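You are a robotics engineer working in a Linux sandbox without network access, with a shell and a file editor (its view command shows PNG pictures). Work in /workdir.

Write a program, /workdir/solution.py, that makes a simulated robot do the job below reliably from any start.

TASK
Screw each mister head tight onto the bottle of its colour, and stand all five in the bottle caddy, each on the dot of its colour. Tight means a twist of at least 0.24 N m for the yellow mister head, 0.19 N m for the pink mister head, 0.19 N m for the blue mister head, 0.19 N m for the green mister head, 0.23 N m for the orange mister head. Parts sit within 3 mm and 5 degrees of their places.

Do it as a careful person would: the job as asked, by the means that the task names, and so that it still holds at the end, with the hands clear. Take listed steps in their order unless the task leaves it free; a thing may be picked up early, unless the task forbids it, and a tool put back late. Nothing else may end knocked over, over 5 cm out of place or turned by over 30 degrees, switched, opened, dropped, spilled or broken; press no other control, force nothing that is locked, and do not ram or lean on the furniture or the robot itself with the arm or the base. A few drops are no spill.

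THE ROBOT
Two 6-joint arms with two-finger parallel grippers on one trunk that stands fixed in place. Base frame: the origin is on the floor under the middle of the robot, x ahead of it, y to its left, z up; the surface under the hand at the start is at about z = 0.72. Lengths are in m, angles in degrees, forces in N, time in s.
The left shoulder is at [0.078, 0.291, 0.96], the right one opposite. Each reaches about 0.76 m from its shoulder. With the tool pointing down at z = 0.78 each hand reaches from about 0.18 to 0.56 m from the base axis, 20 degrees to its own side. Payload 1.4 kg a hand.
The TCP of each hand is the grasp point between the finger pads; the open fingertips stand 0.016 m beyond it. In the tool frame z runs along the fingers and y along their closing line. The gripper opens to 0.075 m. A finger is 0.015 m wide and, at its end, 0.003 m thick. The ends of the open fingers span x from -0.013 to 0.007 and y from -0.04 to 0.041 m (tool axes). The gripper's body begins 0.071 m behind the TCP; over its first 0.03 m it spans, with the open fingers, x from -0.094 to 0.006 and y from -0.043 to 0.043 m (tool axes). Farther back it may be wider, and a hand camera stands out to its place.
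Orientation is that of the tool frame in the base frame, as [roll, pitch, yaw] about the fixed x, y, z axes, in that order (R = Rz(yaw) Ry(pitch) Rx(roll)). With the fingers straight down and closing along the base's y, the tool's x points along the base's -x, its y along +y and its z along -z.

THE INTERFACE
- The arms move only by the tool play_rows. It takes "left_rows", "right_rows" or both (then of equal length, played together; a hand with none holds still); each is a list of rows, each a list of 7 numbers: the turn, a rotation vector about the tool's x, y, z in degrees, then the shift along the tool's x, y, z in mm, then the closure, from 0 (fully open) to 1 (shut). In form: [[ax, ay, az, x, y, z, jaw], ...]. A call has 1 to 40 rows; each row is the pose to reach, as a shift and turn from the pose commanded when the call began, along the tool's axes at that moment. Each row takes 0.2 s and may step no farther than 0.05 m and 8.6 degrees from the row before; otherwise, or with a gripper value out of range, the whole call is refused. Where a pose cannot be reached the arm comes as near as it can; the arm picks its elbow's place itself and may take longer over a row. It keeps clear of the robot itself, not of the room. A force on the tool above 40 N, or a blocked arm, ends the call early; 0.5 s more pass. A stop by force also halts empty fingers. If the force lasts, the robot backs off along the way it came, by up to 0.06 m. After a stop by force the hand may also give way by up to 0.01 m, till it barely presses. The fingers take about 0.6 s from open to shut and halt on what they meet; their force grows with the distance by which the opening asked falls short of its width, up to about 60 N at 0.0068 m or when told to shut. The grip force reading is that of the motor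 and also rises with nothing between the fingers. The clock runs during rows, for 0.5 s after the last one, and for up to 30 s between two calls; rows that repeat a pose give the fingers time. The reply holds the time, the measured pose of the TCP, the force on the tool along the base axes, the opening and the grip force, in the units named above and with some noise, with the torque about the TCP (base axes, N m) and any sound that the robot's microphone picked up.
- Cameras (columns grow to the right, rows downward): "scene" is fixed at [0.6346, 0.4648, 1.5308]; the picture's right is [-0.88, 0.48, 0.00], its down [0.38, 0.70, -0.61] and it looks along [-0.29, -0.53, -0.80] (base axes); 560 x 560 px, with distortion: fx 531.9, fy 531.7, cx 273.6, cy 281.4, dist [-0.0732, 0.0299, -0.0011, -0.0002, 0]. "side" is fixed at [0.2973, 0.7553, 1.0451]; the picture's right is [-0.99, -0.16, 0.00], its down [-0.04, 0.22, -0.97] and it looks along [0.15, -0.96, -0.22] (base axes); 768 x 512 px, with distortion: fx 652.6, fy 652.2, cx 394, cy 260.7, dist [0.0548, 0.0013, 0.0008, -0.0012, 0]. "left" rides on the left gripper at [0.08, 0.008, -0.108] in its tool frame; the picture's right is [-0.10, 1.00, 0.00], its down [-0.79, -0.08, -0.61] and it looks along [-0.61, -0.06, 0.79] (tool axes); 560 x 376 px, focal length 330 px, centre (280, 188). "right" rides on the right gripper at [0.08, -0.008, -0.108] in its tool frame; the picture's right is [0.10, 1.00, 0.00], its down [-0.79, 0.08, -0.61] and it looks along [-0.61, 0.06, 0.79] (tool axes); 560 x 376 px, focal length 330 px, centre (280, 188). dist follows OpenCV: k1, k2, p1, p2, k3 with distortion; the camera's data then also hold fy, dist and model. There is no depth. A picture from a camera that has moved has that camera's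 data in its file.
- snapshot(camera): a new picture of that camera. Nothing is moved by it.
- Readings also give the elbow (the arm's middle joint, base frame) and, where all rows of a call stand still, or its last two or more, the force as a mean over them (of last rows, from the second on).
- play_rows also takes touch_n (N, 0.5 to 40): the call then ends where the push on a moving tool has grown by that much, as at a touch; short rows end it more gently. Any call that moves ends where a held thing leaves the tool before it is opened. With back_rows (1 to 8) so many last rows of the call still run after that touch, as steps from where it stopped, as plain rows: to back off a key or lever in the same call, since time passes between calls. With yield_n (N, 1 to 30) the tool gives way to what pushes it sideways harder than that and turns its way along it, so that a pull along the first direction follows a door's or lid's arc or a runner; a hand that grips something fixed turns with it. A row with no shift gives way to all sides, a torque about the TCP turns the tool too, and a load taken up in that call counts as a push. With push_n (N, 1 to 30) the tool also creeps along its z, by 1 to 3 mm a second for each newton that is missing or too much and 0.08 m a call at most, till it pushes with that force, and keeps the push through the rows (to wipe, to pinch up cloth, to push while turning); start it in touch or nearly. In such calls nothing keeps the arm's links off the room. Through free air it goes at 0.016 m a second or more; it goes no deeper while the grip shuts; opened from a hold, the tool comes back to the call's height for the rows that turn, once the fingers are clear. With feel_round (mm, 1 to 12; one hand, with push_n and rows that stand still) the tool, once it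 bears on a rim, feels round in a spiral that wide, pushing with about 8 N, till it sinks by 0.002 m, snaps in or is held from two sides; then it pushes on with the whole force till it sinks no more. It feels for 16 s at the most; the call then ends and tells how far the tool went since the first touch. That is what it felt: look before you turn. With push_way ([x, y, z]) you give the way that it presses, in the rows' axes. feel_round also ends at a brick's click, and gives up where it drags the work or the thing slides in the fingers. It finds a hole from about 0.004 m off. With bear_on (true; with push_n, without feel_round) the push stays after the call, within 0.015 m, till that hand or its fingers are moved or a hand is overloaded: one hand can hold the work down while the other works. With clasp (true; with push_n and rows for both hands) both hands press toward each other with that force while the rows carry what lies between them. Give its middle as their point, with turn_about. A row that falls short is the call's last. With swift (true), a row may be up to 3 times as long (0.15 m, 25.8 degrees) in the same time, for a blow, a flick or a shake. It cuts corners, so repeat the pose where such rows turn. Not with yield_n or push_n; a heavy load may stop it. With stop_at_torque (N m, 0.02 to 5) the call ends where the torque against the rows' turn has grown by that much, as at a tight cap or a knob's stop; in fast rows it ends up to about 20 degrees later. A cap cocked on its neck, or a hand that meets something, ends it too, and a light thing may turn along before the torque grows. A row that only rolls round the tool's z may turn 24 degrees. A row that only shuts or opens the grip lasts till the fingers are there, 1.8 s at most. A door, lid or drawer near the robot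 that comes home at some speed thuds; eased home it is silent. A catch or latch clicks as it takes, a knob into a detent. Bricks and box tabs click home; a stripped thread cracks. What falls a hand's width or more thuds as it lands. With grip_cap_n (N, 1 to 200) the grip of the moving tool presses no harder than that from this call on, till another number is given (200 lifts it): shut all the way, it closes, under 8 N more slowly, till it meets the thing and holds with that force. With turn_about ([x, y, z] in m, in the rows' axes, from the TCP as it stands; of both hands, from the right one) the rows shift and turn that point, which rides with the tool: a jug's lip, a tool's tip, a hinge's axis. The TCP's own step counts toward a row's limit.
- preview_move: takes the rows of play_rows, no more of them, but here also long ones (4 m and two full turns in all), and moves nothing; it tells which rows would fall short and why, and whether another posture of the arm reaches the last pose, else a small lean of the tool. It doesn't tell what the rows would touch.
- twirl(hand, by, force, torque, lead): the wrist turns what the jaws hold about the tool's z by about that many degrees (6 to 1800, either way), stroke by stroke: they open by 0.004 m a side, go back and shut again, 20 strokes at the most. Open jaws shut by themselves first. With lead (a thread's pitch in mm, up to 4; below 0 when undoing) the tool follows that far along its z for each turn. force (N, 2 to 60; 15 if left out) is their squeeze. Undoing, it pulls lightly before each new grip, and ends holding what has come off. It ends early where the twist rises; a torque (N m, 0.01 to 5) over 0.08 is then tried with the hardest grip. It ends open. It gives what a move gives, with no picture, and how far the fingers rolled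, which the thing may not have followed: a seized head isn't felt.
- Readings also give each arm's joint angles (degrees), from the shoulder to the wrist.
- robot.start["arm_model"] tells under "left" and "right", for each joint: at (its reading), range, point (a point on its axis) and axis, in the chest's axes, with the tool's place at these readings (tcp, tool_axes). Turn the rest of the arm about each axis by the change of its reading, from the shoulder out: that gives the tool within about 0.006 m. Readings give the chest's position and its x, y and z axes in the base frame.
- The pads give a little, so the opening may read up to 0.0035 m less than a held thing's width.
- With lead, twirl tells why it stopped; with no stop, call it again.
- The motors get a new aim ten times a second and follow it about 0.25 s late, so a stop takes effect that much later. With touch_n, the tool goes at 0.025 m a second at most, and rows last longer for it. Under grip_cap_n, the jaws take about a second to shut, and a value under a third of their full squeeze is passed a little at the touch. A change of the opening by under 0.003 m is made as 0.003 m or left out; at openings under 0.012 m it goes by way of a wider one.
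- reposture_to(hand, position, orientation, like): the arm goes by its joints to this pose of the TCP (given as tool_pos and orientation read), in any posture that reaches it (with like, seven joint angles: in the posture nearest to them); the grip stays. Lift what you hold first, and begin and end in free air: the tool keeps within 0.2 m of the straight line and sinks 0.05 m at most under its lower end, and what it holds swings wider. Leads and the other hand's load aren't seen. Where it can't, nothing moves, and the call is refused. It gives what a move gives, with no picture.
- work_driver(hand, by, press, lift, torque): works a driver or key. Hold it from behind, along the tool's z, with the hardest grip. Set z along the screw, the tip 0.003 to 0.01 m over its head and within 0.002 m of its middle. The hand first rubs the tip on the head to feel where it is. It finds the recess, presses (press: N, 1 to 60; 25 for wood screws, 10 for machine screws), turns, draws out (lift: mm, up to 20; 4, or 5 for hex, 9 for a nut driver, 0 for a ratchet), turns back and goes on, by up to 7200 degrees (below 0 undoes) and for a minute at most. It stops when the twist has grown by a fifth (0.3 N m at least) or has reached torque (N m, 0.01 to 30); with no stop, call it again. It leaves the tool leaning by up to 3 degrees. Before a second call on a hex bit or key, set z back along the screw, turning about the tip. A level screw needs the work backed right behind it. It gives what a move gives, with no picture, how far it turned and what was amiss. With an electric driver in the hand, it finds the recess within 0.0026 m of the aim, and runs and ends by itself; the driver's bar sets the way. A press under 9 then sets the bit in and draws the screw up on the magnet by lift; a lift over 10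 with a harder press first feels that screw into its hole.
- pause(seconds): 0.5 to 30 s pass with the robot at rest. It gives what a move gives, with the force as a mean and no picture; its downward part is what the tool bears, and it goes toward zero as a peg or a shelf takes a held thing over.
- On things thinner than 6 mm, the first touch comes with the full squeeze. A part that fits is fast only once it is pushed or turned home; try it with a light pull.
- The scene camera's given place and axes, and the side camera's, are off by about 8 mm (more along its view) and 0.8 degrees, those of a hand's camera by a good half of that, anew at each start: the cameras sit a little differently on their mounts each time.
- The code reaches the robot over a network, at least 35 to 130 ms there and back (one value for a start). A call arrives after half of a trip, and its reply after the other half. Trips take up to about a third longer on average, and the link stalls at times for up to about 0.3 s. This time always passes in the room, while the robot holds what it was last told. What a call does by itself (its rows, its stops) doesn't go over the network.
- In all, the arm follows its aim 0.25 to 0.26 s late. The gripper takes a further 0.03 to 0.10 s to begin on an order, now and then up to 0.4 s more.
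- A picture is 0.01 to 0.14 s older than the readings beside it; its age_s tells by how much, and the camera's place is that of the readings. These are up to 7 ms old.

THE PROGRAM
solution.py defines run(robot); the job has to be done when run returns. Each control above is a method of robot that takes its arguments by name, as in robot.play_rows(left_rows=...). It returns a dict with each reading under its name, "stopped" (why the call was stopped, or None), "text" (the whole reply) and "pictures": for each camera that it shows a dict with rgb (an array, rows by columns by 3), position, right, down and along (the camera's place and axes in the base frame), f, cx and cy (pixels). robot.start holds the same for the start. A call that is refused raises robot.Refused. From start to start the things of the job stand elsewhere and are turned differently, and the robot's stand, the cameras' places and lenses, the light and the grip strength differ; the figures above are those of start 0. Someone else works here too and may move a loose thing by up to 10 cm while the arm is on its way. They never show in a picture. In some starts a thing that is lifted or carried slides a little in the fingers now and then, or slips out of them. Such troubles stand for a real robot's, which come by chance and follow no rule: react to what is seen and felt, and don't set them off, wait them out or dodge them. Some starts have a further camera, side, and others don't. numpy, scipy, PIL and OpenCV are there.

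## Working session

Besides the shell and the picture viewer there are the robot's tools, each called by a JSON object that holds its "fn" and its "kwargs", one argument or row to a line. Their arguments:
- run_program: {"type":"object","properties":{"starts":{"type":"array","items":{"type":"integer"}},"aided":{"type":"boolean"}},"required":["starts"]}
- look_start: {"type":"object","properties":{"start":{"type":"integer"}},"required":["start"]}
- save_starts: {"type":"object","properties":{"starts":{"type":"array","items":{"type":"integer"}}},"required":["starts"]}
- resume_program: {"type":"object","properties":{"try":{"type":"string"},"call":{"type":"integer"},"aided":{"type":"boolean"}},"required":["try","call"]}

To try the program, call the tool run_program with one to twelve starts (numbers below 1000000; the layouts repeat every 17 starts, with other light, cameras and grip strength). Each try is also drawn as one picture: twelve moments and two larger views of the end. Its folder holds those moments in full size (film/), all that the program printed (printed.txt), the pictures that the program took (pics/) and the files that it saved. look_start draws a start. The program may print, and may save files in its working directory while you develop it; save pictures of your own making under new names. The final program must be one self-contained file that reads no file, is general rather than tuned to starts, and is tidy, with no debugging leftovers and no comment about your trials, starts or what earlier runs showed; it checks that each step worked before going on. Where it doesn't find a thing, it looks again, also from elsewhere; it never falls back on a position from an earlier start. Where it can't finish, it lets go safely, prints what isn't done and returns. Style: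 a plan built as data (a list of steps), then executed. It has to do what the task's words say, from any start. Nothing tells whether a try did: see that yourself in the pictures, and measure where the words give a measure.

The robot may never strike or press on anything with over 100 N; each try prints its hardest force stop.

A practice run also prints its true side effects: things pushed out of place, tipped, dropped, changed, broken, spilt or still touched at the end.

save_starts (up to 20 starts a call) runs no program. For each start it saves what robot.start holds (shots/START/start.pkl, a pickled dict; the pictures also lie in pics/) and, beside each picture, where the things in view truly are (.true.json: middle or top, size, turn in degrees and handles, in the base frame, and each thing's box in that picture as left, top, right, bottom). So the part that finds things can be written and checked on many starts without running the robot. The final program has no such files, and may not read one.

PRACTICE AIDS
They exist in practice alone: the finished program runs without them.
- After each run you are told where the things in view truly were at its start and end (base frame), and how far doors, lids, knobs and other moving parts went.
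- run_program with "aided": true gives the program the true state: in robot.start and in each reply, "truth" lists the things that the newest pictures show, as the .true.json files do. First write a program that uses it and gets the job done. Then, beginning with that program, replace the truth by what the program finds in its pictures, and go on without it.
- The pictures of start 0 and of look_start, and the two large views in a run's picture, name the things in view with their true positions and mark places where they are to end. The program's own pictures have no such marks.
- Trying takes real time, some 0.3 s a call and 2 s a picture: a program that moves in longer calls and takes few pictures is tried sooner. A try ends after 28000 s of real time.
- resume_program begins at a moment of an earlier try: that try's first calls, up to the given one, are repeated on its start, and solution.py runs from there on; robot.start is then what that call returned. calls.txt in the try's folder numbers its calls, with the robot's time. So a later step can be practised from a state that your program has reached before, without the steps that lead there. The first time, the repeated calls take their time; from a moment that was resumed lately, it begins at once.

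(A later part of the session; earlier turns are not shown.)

{"fn": "run_program", "kwargs": {
  "starts": [801,802,803,804,805,806,807,808,809,810],
  "aided": true
}}

```text
start 801: the program ran to its end; ended at 1516 s after 742 calls; force stops 0; side effects: none; picture: runs/024_start801/film.png
truly, at the start (base frame, m): bottle caddy middle [0.381, 0.044, 0.74], turned -99.0 degrees; yellow mister bottle middle [0.342, 0.258, 0.766], turned -99.0 degrees; pink mister bottle middle [0.574, 0.098, 0.766], turned -96.0 degrees; blue mister bottle middle [0.257, 0.232, 0.766], turned -72.0 degrees; green mister bottle middle [0.548, 0.183, 0.766], turned -69.0 degrees; orange mister bottle middle [0.413, 0.207, 0.766], turned -90.0 degrees; yellow mister head middle [0.495, -0.178, 0.794], turned -80.0 degrees; pink mister head middle [0.363, -0.153, 0.794], turned 100.0 degrees; blue mister head middle [0.528, -0.125, 0.794], turned 100.0 degrees; green mister head middle [0.412, -0.192, 0.794], turned -80.0 degrees; orange mister head middle [0.446, -0.139, 0.794], turned 100.0 degrees; screen cloth middle [0.501, -0.467, 0.741], its own corners [[0.494, -0.351, 0.721], [0.483, -0.453, 0.721], [0.431, -0.604, 0.721], [0.548, -0.413, 0.747]], 26% lying open; battery pack middle [0.418, 0.407, 0.736], turned -90.0 degrees; white arcade button middle [0.513, 0.385, 0.734], turned -90.0 degrees; drip stand middle [0.449, -0.162, 0.768], turned -80.0 degrees; blue arcade button middle [0.483, 0.445, 0.734], turned -90.0 degrees
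truly, at the end (base frame, m): bottle caddy middle [0.381, 0.044, 0.74], turned -99.0 degrees; yellow mister bottle middle [0.426, 0.106, 0.77], turned 63.0 degrees; pink mister bottle middle [0.415, 0.039, 0.77], turned 47.0 degrees; blue mister bottle middle [0.405, -0.029, 0.77], turned 82.0 degrees; green mister bottle middle [0.356, 0.116, 0.77], turned 93.0 degrees; orange mister bottle middle [-0.013, -1.0, 0.029], turned -15.0 degrees; yellow mister head middle [0.432, 0.117, 0.795], turned -120.0 degrees; pink mister head middle [0.426, 0.032, 0.795], turned 150.0 degrees; blue mister head middle [0.414, -0.038, 0.795], turned 135.0 degrees; green mister head middle [0.344, 0.12, 0.795], turned -16.0 degrees; orange mister head middle [-0.022, -1.027, 0.022], turned 6.0 degrees; battery pack middle [0.418, 0.407, 0.736], turned -90.0 degrees; battery cover middle [0.414, 0.498, 0.727], turned -90.0 degrees; blue arcade button middle [0.483, 0.445, 0.734], turned -90.0 degrees; screen cloth middle [0.501, -0.467, 0.741], its own corners [[0.494, -0.351, 0.721], [0.483, -0.453, 0.721], [0.431, -0.604, 0.721], [0.548, -0.413, 0.747]], 26% lying open; red arcade button middle [0.483, 0.509, 0.734], turned -90.0 degrees

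start 802: the program ran to its end; ended at 1618 s after 816 calls; force stops 0; side effects: none; picture: runs/024_start802/film.png
truly, at the start (base frame, m): bottle caddy middle [0.39, 0.032, 0.74], turned -68.0 degrees; yellow mister bottle middle [0.342, 0.258, 0.766], turned -99.0 degrees; pink mister bottle middle [0.574, 0.24, 0.766], turned -67.0 degrees; blue mister bottle middle [0.258, 0.233, 0.766], turned -89.0 degrees; green mister bottle middle [0.487, 0.258, 0.766], turned -99.0 degrees; orange mister bottle middle [0.414, 0.208, 0.766], turned -81.0 degrees; yellow mister head middle [0.521, -0.203, 0.794], turned -94.0 degrees; pink mister head middle [0.398, -0.148, 0.794], turned 86.0 degrees; blue mister head middle [0.566, -0.159, 0.794], turned 86.0 degrees; green mister head middle [0.437, -0.197, 0.794], turned -94.0 degrees; orange mister head middle [0.482, -0.153, 0.794], turned 86.0 degrees; battery cover middle [0.414, 0.498, 0.727], turned -90.0 degrees; battery pack middle [0.418, 0.407, 0.736], turned -90.0 degrees; blue arcade button middle [0.483, 0.445, 0.734], turned -90.0 degrees; red arcade button middle [0.483, 0.509, 0.734], turned -90.0 degrees; screen cloth middle [0.501, -0.467, 0.741], its own corners [[0.494, -0.351, 0.721], [0.483, -0.453, 0.721], [0.431, -0.604, 0.721], [0.548, -0.413, 0.747]], 26% lying open
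truly, at the end (base frame, m): bottle caddy middle [0.39, 0.032, 0.74], turned -68.0 degrees; yellow mister bottle middle [0.396, 0.108, 0.77], turned -23.0 degrees; pink mister bottle middle [0.423, 0.045, 0.77], turned 28.0 degrees; blue mister bottle middle [0.447, -0.017, 0.77], turned -50.0 degrees; green mister bottle middle [0.333, 0.083, 0.77], turned 31.0 degrees; orange mister bottle middle [0.385, -0.044, 0.77], turned -41.0 degrees; yellow mister head middle [0.403, 0.119, 0.795], turned -120.0 degrees; pink mister head middle [0.432, 0.054, 0.795], turned -135.0 degrees; blue mister head middle [0.456, -0.026, 0.795], turned 135.0 degrees; green mister head middle [0.324, 0.092, 0.795], turned -45.0 degrees; orange mister head middle [0.378, -0.033, 0.795], turned -60.0 degrees; battery pack middle [0.418, 0.407, 0.736], turned -90.0 degrees; battery cover middle [0.414, 0.498, 0.727], turned -90.0 degrees; blue arcade button middle [0.483, 0.445, 0.734], turned -90.0 degrees; screen cloth middle [0.501, -0.467, 0.741], its own corners [[0.494, -0.351, 0.721], [0.483, -0.453, 0.721], [0.431, -0.604, 0.721], [0.548, -0.413, 0.747]], 26% lying open; red arcade button middle [0.483, 0.509, 0.734], turned -90.0 degrees

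start 803: the program ran to its end; ended at 1445 s after 750 calls; force stops 0; side effects: mi yellow is still touched; picture: runs/024_start803/film.png
truly, at the start (base frame, m): bottle caddy middle [0.395, 0.04, 0.74], turned -98.0 degrees; yellow mister bottle middle [0.342, 0.258, 0.766], turned -99.0 degrees; pink mister bottle middle [0.561, 0.144, 0.766], turned -100.0 degrees; blue mister bottle middle [0.263, 0.247, 0.766], turned -75.0 degrees; green mister bottle middle [0.494, 0.237, 0.766], turned -117.0 degrees; orange mister bottle middle [0.414, 0.208, 0.766], turned -81.0 degrees; yellow mister head middle [0.407, -0.195, 0.794], turned -97.0 degrees; pink mister head middle [0.288, -0.133, 0.794], turned 83.0 degrees; blue mister head middle [0.455, -0.154, 0.794], turned 83.0 degrees; green mister head middle [0.324, -0.184, 0.794], turned -97.0 degrees; orange mister head middle [0.371, -0.143, 0.794], turned 83.0 degrees; battery cover middle [0.414, 0.498, 0.727], turned -90.0 degrees; battery pack middle [0.418, 0.407, 0.736], turned -90.0 degrees; blue arcade button middle [0.483, 0.445, 0.734], turned -90.0 degrees; red arcade button middle [0.483, 0.509, 0.734], turned -90.0 degrees; white arcade button middle [0.513, 0.385, 0.734], turned -90.0 degrees
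truly, at the end (base frame, m): bottle caddy middle [0.394, 0.04, 0.74], turned -98.0 degrees; yellow mister bottle middle [0.067, 0.091, 0.168], turned -122.0 degrees; pink mister bottle middle [0.428, 0.034, 0.77], turned 161.0 degrees; blue mister bottle middle [0.418, -0.032, 0.77], turned -5.0 degrees; green mister bottle middle [0.37, 0.112, 0.77], turned -48.0 degrees; orange mister bottle middle [0.351, -0.022, 0.77], turned 156.0 degrees; yellow mister head middle [0.407, -0.195, 0.794], turned -97.0 degrees; pink mister head middle [0.439, 0.028, 0.795], turned 150.0 degrees; blue mister head middle [0.424, -0.043, 0.795], turned 119.0 degrees; green mister head middle [0.363, 0.101, 0.795], turned 60.0 degrees; orange mister head middle [0.354, -0.035, 0.795], turned 105.0 degrees; battery pack middle [0.418, 0.407, 0.736], turned -90.0 degrees; battery cover middle [0.414, 0.498, 0.727], turned -90.0 degrees; blue arcade button middle [0.483, 0.445, 0.734], turned -90.0 degrees; screen cloth middle [0.501, -0.467, 0.741], its own corners [[0.494, -0.351, 0.721], [0.483, -0.453, 0.721], [0.431, -0.604, 0.721], [0.548, -0.413, 0.747]], 26% lying open; red arcade button middle [0.483, 0.509, 0.734], turned -90.0 degrees

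start 804: the program ran to its end; ended at 1440 s after 715 calls; force stops 0; side effects: none; picture: runs/024_start804/film.png
truly, at the start (base frame, m): bottle caddy middle [0.375, 0.046, 0.74], turned -92.0 degrees; yellow mister bottle middle [0.34, 0.253, 0.766], turned -94.0 degrees; pink mister bottle middle [0.525, 0.153, 0.766], turned -87.0 degrees; blue mister bottle middle [0.26, 0.233, 0.766], turned -71.0 degrees; green mister bottle middle [0.508, 0.259, 0.766], turned -113.0 degrees; orange mister bottle middle [0.413, 0.235, 0.766], turned -86.0 degrees; yellow mister head middle [0.529, -0.17, 0.794], turned -87.0 degrees; pink mister head middle [0.4, -0.13, 0.794], turned 93.0 degrees; blue mister head middle [0.568, -0.121, 0.794], turned 93.0 degrees; green mister head middle [0.445, -0.175, 0.794], turned -87.0 degrees; orange mister head middle [0.484, -0.126, 0.794], turned 93.0 degrees; battery cover middle [0.414, 0.498, 0.727], turned -90.0 degrees; battery pack middle [0.418, 0.407, 0.736], turned -90.0 degrees; blue arcade button middle [0.483, 0.445, 0.734], turned -90.0 degrees; red arcade button middle [0.483, 0.509, 0.734], turned -90.0 degrees; screen cloth middle [0.501, -0.467, 0.741], its own corners [[0.494, -0.351, 0.721], [0.483, -0.453, 0.721], [0.431, -0.604, 0.721], [0.548, -0.413, 0.747]], 26% lying open
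truly, at the end (base frame, m): bottle caddy middle [0.375, 0.046, 0.74], turned -92.0 degrees; yellow mister bottle middle [0.411, 0.112, 0.77], turned -113.0 degrees; pink mister bottle middle [0.41, 0.044, 0.77], turned -20.0 degrees; blue mister bottle middle [-0.048, 0.33, 0.029], turned 165.0 degrees; green mister bottle middle [0.343, 0.116, 0.77], turned -179.0 degrees; orange mister bottle middle [0.338, -0.021, 0.77], turned 59.0 degrees; yellow mister head middle [0.417, 0.123, 0.795], turned -120.0 degrees; pink mister head middle [0.421, 0.038, 0.795], turned 151.0 degrees; blue mister head middle [0.568, -0.121, 0.794], turned 93.0 degrees; green mister head middle [0.337, 0.127, 0.795], turned -60.0 degrees; orange mister head middle [0.329, -0.012, 0.795], turned -45.0 degrees; battery pack middle [0.418, 0.407, 0.736], turned -90.0 degrees; battery cover middle [0.414, 0.498, 0.727], turned -90.0 degrees; blue arcade button middle [0.483, 0.445, 0.734], turned -90.0 degrees; red arcade button middle [0.483, 0.509, 0.734], turned -90.0 degrees; screen cloth middle [0.501, -0.467, 0.741], its own corners [[0.494, -0.351, 0.721], [0.483, -0.453, 0.721], [0.431, -0.604, 0.721], [0.548, -0.413, 0.747]], 26% lying open

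start 805: the program ran to its end; ended at 1381 s after 770 calls; force stops 0; side effects: none; picture: runs/024_start805/film.png
truly, at the start (base frame, m): bottle caddy middle [0.479, 0.045, 0.74], turned -94.0 degrees; yellow mister bottle middle [0.442, 0.233, 0.766], turned -87.0 degrees; pink mister bottle middle [0.657, 0.097, 0.766], turned -101.0 degrees; blue mister bottle middle [0.354, 0.24, 0.766], turned -89.0 degrees; green mister bottle middle [0.591, 0.269, 0.766], turned -92.0 degrees; orange mister bottle middle [0.515, 0.204, 0.766], turned -91.0 degrees; yellow mister head middle [0.484, -0.168, 0.794], turned -86.0 degrees; pink mister head middle [0.355, -0.13, 0.794], turned 94.0 degrees; blue mister head middle [0.523, -0.119, 0.794], turned 94.0 degrees; green mister head middle [0.4, -0.174, 0.794], turned -86.0 degrees; orange mister head middle [0.439, -0.124, 0.794], turned 94.0 degrees; drip stand middle [0.44, -0.148, 0.768], turned -86.0 degrees; battery pack middle [0.518, 0.407, 0.736], turned -90.0 degrees; white arcade button middle [0.613, 0.385, 0.734], turned -90.0 degrees; blue arcade button middle [0.583, 0.445, 0.734], turned -90.0 degrees; battery cover middle [0.514, 0.498, 0.727], turned -90.0 degrees
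truly, at the end (base frame, m): bottle caddy middle [0.479, 0.045, 0.74], turned -94.0 degrees; yellow mister bottle middle [0.518, 0.109, 0.77], turned 28.0 degrees; pink mister bottle middle [0.513, 0.042, 0.77], turned 128.0 degrees; blue mister bottle middle [0.507, -0.027, 0.77], turned -102.0 degrees; green mister bottle middle [0.45, 0.115, 0.77], turned 102.0 degrees; orange mister bottle middle [0.44, -0.021, 0.77], turned 37.0 degrees; yellow mister head middle [0.53, 0.106, 0.795], turned 165.0 degrees; pink mister head middle [0.525, 0.039, 0.795], turned 165.0 degrees; blue mister head middle [0.501, -0.038, 0.795], turned 60.0 degrees; green mister head middle [0.438, 0.115, 0.795], turned 0.0 degrees; orange mister head middle [0.433, -0.01, 0.795], turned -60.0 degrees; battery pack middle [0.518, 0.407, 0.736], turned -90.0 degrees; battery cover middle [0.514, 0.498, 0.727], turned -90.0 degrees; drip stand middle [0.44, -0.148, 0.768], turned -86.0 degrees; blue arcade button middle [0.583, 0.445, 0.734], turned -90.0 degrees; screen cloth middle [0.601, -0.467, 0.741], its own corners [[0.594, -0.351, 0.721], [0.583, -0.453, 0.721], [0.531, -0.604, 0.721], [0.648, -0.413, 0.747]], 26% lying open

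start 806: the program ran to its end; ended at 1441 s after 776 calls; force stops 0; side effects: none; picture: runs/024_start806/film.png
truly, at the start (base frame, m): bottle caddy middle [0.403, 0.051, 0.74], turned -88.0 degrees; yellow mister bottle middle [0.342, 0.258, 0.766], turned -99.0 degrees; pink mister bottle middle [0.596, 0.111, 0.766], turned -114.0 degrees; blue mister bottle middle [0.264, 0.208, 0.766], turned -104.0 degrees; green mister bottle middle [0.502, 0.209, 0.766], turned -78.0 degrees; orange mister bottle middle [0.414, 0.208, 0.766], turned -81.0 degrees; yellow mister head middle [0.455, -0.181, 0.794], turned -81.0 degrees; pink mister head middle [0.323, -0.154, 0.794], turned 99.0 degrees; blue mister head middle [0.489, -0.129, 0.794], turned 99.0 degrees; green mister head middle [0.372, -0.194, 0.794], turned -81.0 degrees; orange mister head middle [0.406, -0.141, 0.794], turned 99.0 degrees; drip stand middle [0.41, -0.164, 0.768], turned -81.0 degrees; screen cloth middle [0.501, -0.467, 0.741], its own corners [[0.494, -0.351, 0.721], [0.483, -0.453, 0.721], [0.431, -0.604, 0.721], [0.548, -0.413, 0.747]], 26% lying open; battery pack middle [0.418, 0.407, 0.736], turned -90.0 degrees; orange cap middle [0.653, -0.375, 0.737], turned -90.0 degrees; white arcade button middle [0.513, 0.385, 0.734], turned -90.0 degrees
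truly, at the end (base frame, m): bottle caddy middle [0.403, 0.051, 0.74], turned -88.0 degrees; yellow mister bottle middle [0.433, 0.12, 0.77], turned 45.0 degrees; pink mister bottle middle [0.437, 0.053, 0.77], turned 149.0 degrees; blue mister bottle middle [0.44, -0.015, 0.77], turned -64.0 degrees; green mister bottle middle [0.366, 0.119, 0.77], turned -121.0 degrees; orange mister bottle middle [0.372, -0.019, 0.77], turned -180.0 degrees; yellow mister head middle [0.44, 0.131, 0.795], turned -120.0 degrees; pink mister head middle [0.448, 0.047, 0.795], turned 151.0 degrees; blue mister head middle [0.446, -0.025, 0.795], turned 120.0 degrees; green mister head middle [0.354, 0.122, 0.795], turned -15.0 degrees; orange mister head middle [0.378, -0.03, 0.795], turned 121.0 degrees; battery pack middle [0.418, 0.407, 0.736], turned -90.0 degrees; blue arcade button middle [0.483, 0.445, 0.734], turned -90.0 degrees; screen cloth middle [0.501, -0.467, 0.741], its own corners [[0.494, -0.351, 0.721], [0.483, -0.453, 0.721], [0.431, -0.604, 0.721], [0.548, -0.413, 0.747]], 26% lying open; red arcade button middle [0.483, 0.509, 0.734], turned -90.0 degrees; white arcade button middle [0.513, 0.385, 0.734], turned -90.0 degrees

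start 807: the program ran to its end; ended at 1381 s after 748 calls; force stops 0; side effects: none; picture: runs/024_start807/film.png
truly, at the start (base frame, m): bottle caddy middle [0.389, 0.04, 0.74], turned -87.0 degrees; yellow mister bottle middle [0.342, 0.258, 0.766], turned -99.0 degrees; pink mister bottle middle [0.524, 0.118, 0.766], turned -87.0 degrees; blue mister bottle middle [0.26, 0.233, 0.766], turned -71.0 degrees; green mister bottle middle [0.507, 0.232, 0.766], turned -115.0 degrees; orange mister bottle middle [0.422, 0.225, 0.766], turned -92.0 degrees; yellow mister head middle [0.505, -0.178, 0.794], turned -91.0 degrees; pink mister head middle [0.38, -0.128, 0.794], turned 89.0 degrees; blue mister head middle [0.548, -0.132, 0.794], turned 89.0 degrees; green mister head middle [0.421, -0.176, 0.794], turned -91.0 degrees; orange mister head middle [0.464, -0.13, 0.794], turned 89.0 degrees; battery pack middle [0.418, 0.407, 0.736], turned -90.0 degrees; screen cloth middle [0.501, -0.467, 0.741], its own corners [[0.494, -0.351, 0.721], [0.483, -0.453, 0.721], [0.431, -0.604, 0.721], [0.548, -0.413, 0.747]], 26% lying open; white arcade button middle [0.513, 0.385, 0.734], turned -90.0 degrees; blue arcade button middle [0.483, 0.445, 0.734], turned -90.0 degrees; white arcade button middle [0.578, 0.385, 0.734], turned -90.0 degrees
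truly, at the end (base frame, m): bottle caddy middle [0.389, 0.04, 0.74], turned -87.0 degrees; yellow mister bottle middle [0.421, 0.109, 0.77], turned -115.0 degrees; pink mister bottle middle [0.423, 0.042, 0.77], turned -121.0 degrees; blue mister bottle middle [0.427, -0.027, 0.77], turned 135.0 degrees; green mister bottle middle [0.352, 0.106, 0.77], turned 30.0 degrees; orange mister bottle middle [0.359, -0.031, 0.77], turned -159.0 degrees; yellow mister head middle [0.427, 0.12, 0.795], turned -120.0 degrees; pink mister head middle [0.434, 0.036, 0.795], turned 150.0 degrees; blue mister head middle [0.436, -0.036, 0.795], turned 135.0 degrees; green mister head middle [0.34, 0.106, 0.795], turned 0.0 degrees; orange mister head middle [0.366, -0.042, 0.795], turned 120.0 degrees; battery pack middle [0.418, 0.407, 0.736], turned -90.0 degrees; battery cover middle [0.414, 0.498, 0.727], turned -90.0 degrees; blue arcade button middle [0.483, 0.445, 0.734], turned -90.0 degrees; screen cloth middle [0.501, -0.467, 0.741], its own corners [[0.494, -0.351, 0.721], [0.483, -0.453, 0.721], [0.431, -0.604, 0.721], [0.548, -0.413, 0.747]], 26% lying open; red arcade button middle [0.483, 0.509, 0.734], turned -90.0 degrees

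start 808: the program ran to its end; ended at 1219 s after 662 calls; force stops 0; side effects: none; picture: runs/024_start808/film.png
truly, at the start (base frame, m): bottle caddy middle [0.407, 0.036, 0.74], turned -79.0 degrees; yellow mister bottle middle [0.343, 0.239, 0.766], turned -95.0 degrees; pink mister bottle middle [0.567, 0.146, 0.766], turned -79.0 degrees; blue mister bottle middle [0.257, 0.222, 0.766], turned -77.0 degrees; green mister bottle middle [0.573, 0.235, 0.766], turned -107.0 degrees; orange mister bottle middle [0.427, 0.243, 0.766], turned -96.0 degrees; yellow mister head middle [0.426, -0.182, 0.794], turned -86.0 degrees; pink mister head middle [0.297, -0.143, 0.794], turned 94.0 degrees; blue mister head middle [0.465, -0.132, 0.794], turned 94.0 degrees; green mister head middle [0.342, -0.187, 0.794], turned -86.0 degrees; orange mister head middle [0.381, -0.138, 0.794], turned 94.0 degrees; screen cloth middle [0.501, -0.467, 0.741], its own corners [[0.494, -0.351, 0.721], [0.483, -0.453, 0.721], [0.431, -0.604, 0.721], [0.548, -0.413, 0.747]], 26% lying open; drip stand middle [0.383, -0.161, 0.768], turned -86.0 degrees; battery pack middle [0.418, 0.407, 0.736], turned -90.0 degrees; white arcade button middle [0.513, 0.385, 0.734], turned -90.0 degrees; screen spray middle [0.653, -0.45, 0.771], turned -90.0 degrees
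truly, at the end (base frame, m): bottle caddy middle [0.407, 0.036, 0.74], turned -79.0 degrees; yellow mister bottle middle [0.429, 0.11, 0.77], turned 25.0 degrees; pink mister bottle middle [0.44, 0.044, 0.77], turned -113.0 degrees; blue mister bottle middle [0.452, -0.023, 0.77], turned -5.0 degrees; green mister bottle middle [0.361, 0.097, 0.77], turned -22.0 degrees; orange mister bottle middle [0.386, -0.037, 0.77], turned 109.0 degrees; yellow mister head middle [0.435, 0.121, 0.795], turned -120.0 degrees; pink mister head middle [0.451, 0.038, 0.795], turned 151.0 degrees; blue mister head middle [0.463, -0.029, 0.795], turned 151.0 degrees; green mister head middle [0.352, 0.106, 0.795], turned -45.0 degrees; orange mister head middle [0.395, -0.045, 0.795], turned 136.0 degrees; battery pack middle [0.418, 0.407, 0.736], turned -90.0 degrees; battery cover middle [0.414, 0.498, 0.727], turned -90.0 degrees; blue arcade button middle [0.483, 0.445, 0.734], turned -90.0 degrees; screen cloth middle [0.501, -0.467, 0.741], its own corners [[0.494, -0.351, 0.721], [0.483, -0.453, 0.721], [0.431, -0.604, 0.721], [0.548, -0.413, 0.747]], 26% lying open; red arcade button middle [0.483, 0.509, 0.734], turned -90.0 degrees

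start 809: the program ran to its end; ended at 1356 s after 708 calls; force stops 0; side effects: none; picture: runs/024_start809/film.png
truly, at the start (base frame, m): bottle caddy middle [0.39, 0.041, 0.74], turned -79.0 degrees; yellow mister bottle middle [0.342, 0.258, 0.766], turned -99.0 degrees; pink mister bottle middle [0.559, 0.175, 0.766], turned -117.0 degrees; blue mister bottle middle [0.263, 0.212, 0.766], turned -107.0 degrees; green mister bottle middle [0.524, 0.26, 0.766], turned -94.0 degrees; orange mister bottle middle [0.443, 0.221, 0.766], turned -104.0 degrees; yellow mister head middle [0.531, -0.194, 0.794], turned -95.0 degrees; pink mister head middle [0.409, -0.136, 0.794], turned 85.0 degrees; blue mister head middle [0.577, -0.151, 0.794], turned 85.0 degrees; green mister head middle [0.447, -0.187, 0.794], turned -95.0 degrees; orange mister head middle [0.493, -0.144, 0.794], turned 85.0 degrees; battery cover middle [0.414, 0.498, 0.727], turned -90.0 degrees; battery pack middle [0.418, 0.407, 0.736], turned -90.0 degrees; blue arcade button middle [0.483, 0.445, 0.734], turned -90.0 degrees; red arcade button middle [0.483, 0.509, 0.734], turned -90.0 degrees; screen cloth middle [0.501, -0.467, 0.741], its own corners [[0.494, -0.351, 0.721], [0.483, -0.453, 0.721], [0.431, -0.604, 0.721], [0.548, -0.413, 0.747]], 26% lying open
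truly, at the end (base frame, m): bottle caddy middle [0.39, 0.041, 0.74], turned -79.0 degrees; yellow mister bottle middle [0.41, 0.115, 0.77], turned 163.0 degrees; pink mister bottle middle [0.424, 0.048, 0.77], turned -125.0 degrees; blue mister bottle middle [0.436, -0.019, 0.77], turned -78.0 degrees; green mister bottle middle [0.343, 0.101, 0.77], turned -72.0 degrees; orange mister bottle middle [0.369, -0.032, 0.77], turned 175.0 degrees; yellow mister head middle [0.416, 0.126, 0.795], turned -120.0 degrees; pink mister head middle [0.436, 0.051, 0.795], turned -165.0 degrees; blue mister head middle [0.445, -0.028, 0.795], turned 136.0 degrees; green mister head middle [0.337, 0.112, 0.795], turned -59.0 degrees; orange mister head middle [0.372, -0.044, 0.795], turned 106.0 degrees; battery pack middle [0.418, 0.407, 0.736], turned -90.0 degrees; battery cover middle [0.414, 0.498, 0.727], turned -90.0 degrees; screen cloth middle [0.501, -0.467, 0.741], its own corners [[0.494, -0.351, 0.721], [0.483, -0.453, 0.721], [0.431, -0.604, 0.721], [0.548, -0.413, 0.747]], 26% lying open; red arcade button middle [0.483, 0.509, 0.734], turned -90.0 degrees; white arcade button middle [0.513, 0.385, 0.734], turned -90.0 degrees

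start 810: the program ran to its end; ended at 1553 s after 828 calls; force stops 0; side effects: none; picture: runs/024_start810/film.png
truly, at the start (base frame, m): bottle caddy middle [0.429, 0.047, 0.74], turned -84.0 degrees; yellow mister bottle middle [0.342, 0.258, 0.766], turned -99.0 degrees; pink mister bottle middle [0.573, 0.234, 0.766], turned -82.0 degrees; blue mister bottle middle [0.253, 0.242, 0.766], turned -88.0 degrees; green mister bottle middle [0.488, 0.254, 0.766], turned -97.0 degrees; orange mister bottle middle [0.414, 0.208, 0.766], turned -81.0 degrees; yellow mister head middle [0.446, -0.192, 0.794], turned -99.0 degrees; pink mister head middle [0.328, -0.127, 0.794], turned 81.0 degrees; blue mister head middle [0.494, -0.152, 0.794], turned 81.0 degrees; green mister head middle [0.363, -0.179, 0.794], turned -99.0 degrees; orange mister head middle [0.411, -0.139, 0.794], turned 81.0 degrees; drip stand middle [0.408, -0.162, 0.768], turned -99.0 degrees; battery pack middle [0.418, 0.407, 0.736], turned -90.0 degrees; white arcade button middle [0.513, 0.385, 0.734], turned -90.0 degrees; blue arcade button middle [0.483, 0.445, 0.734], turned -90.0 degrees; white arcade button middle [0.578, 0.385, 0.734], turned -90.0 degrees
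truly, at the end (base frame, m): bottle caddy middle [0.429, 0.047, 0.74], turned -84.0 degrees; yellow mister bottle middle [0.455, 0.119, 0.77], turned 149.0 degrees; pink mister bottle middle [0.463, 0.051, 0.77], turned -131.0 degrees; blue mister bottle middle [0.472, -0.016, 0.77], turned -36.0 degrees; green mister bottle middle [0.388, 0.11, 0.77], turned 176.0 degrees; orange mister bottle middle [0.403, -0.024, 0.77], turned -176.0 degrees; yellow mister head middle [0.462, 0.13, 0.795], turned -120.0 degrees; pink mister head middle [0.475, 0.048, 0.795], turned 165.0 degrees; blue mister head middle [0.481, -0.025, 0.795], turned 136.0 degrees; green mister head middle [0.375, 0.11, 0.795], turned 0.0 degrees; orange mister head middle [0.409, -0.035, 0.795], turned 120.0 degrees; battery pack middle [0.418, 0.407, 0.736], turned -90.0 degrees; battery cover middle [0.414, 0.498, 0.727], turned -90.0 degrees; blue arcade button middle [0.483, 0.445, 0.734], turned -90.0 degrees; screen cloth middle [0.501, -0.467, 0.741], its own corners [[0.494, -0.351, 0.721], [0.483, -0.453, 0.721], [0.431, -0.604, 0.721], [0.548, -0.413, 0.747]], 26% lying open; red arcade button middle [0.483, 0.509, 0.734], turned -90.0 degrees
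```

```bash
cd /workdir; ls; wc -l src/*; cp -r src src_v24 2>/dev/null; timeout 60 python tools/drops.py 024 fail | head -120
```

```text
e1.py
e10.py
e2.py
e3.py
e4.py
e5.py
e6.py
e7.py
e8.py
e9.py
out
pics
runs
shots
solution.py
src
src_v18
src_v21
src_v22
src_v23
start0
tools
  131 src/a_geometry.py
  195 src/b_shapes.py
  492 src/c_vision.py
  241 src/d_arm.py
  232 src/e_world.py
  269 src/f_carry.py
  332 src/g_job.py
 1892 total
===== 801 742 calls 742 real 1433 cpu 257
  or 587:DROP10 r0.12/156 r0.11/116 r0.12/69 r0.21/36 T-.022,-1.027,.022,6,103 662:mister_was_not_found r0.11/99 r0.10/112 r0.11/98 r0.20/90 T-.022,-1.027,.022,6,103 732:mister_was_not_found
===== 802 816 calls 816 real 1540 cpu 249
===== 803 750 calls 750 real 1437 cpu 183
  ye 40:DROP6 r0.00/0 r0.00/108 r0.00/89 T.067,.091,.168,-122,88 117:bottle_was_not_found r0.00/0 r0.00/95 T.067,.091,.168,-122,88 196:bottle_was_not_found
===== 804 715 calls 715 real 1327 cpu 200
  bl 197:DROP3 r0.00/0 r0.00/117 r0.00/86 T-.048,.33,.029,165,87 271:bottle_was_not_found r0.00/94 r0.00/0 r0.00/95 T-.048,.33,.029,165,87 347:bottle_was_not_found
===== 805 770 calls 770 real 1241 cpu 132
===== 806 776 calls 776 real 1305 cpu 162
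===== 807 748 calls 748 real 1243 cpu 147
===== 808 662 calls 662 real 1157 cpu 141
===== 809 708 calls 708 real 1331 cpu 191
===== 810 828 calls 828 real 1442 cpu 214
```

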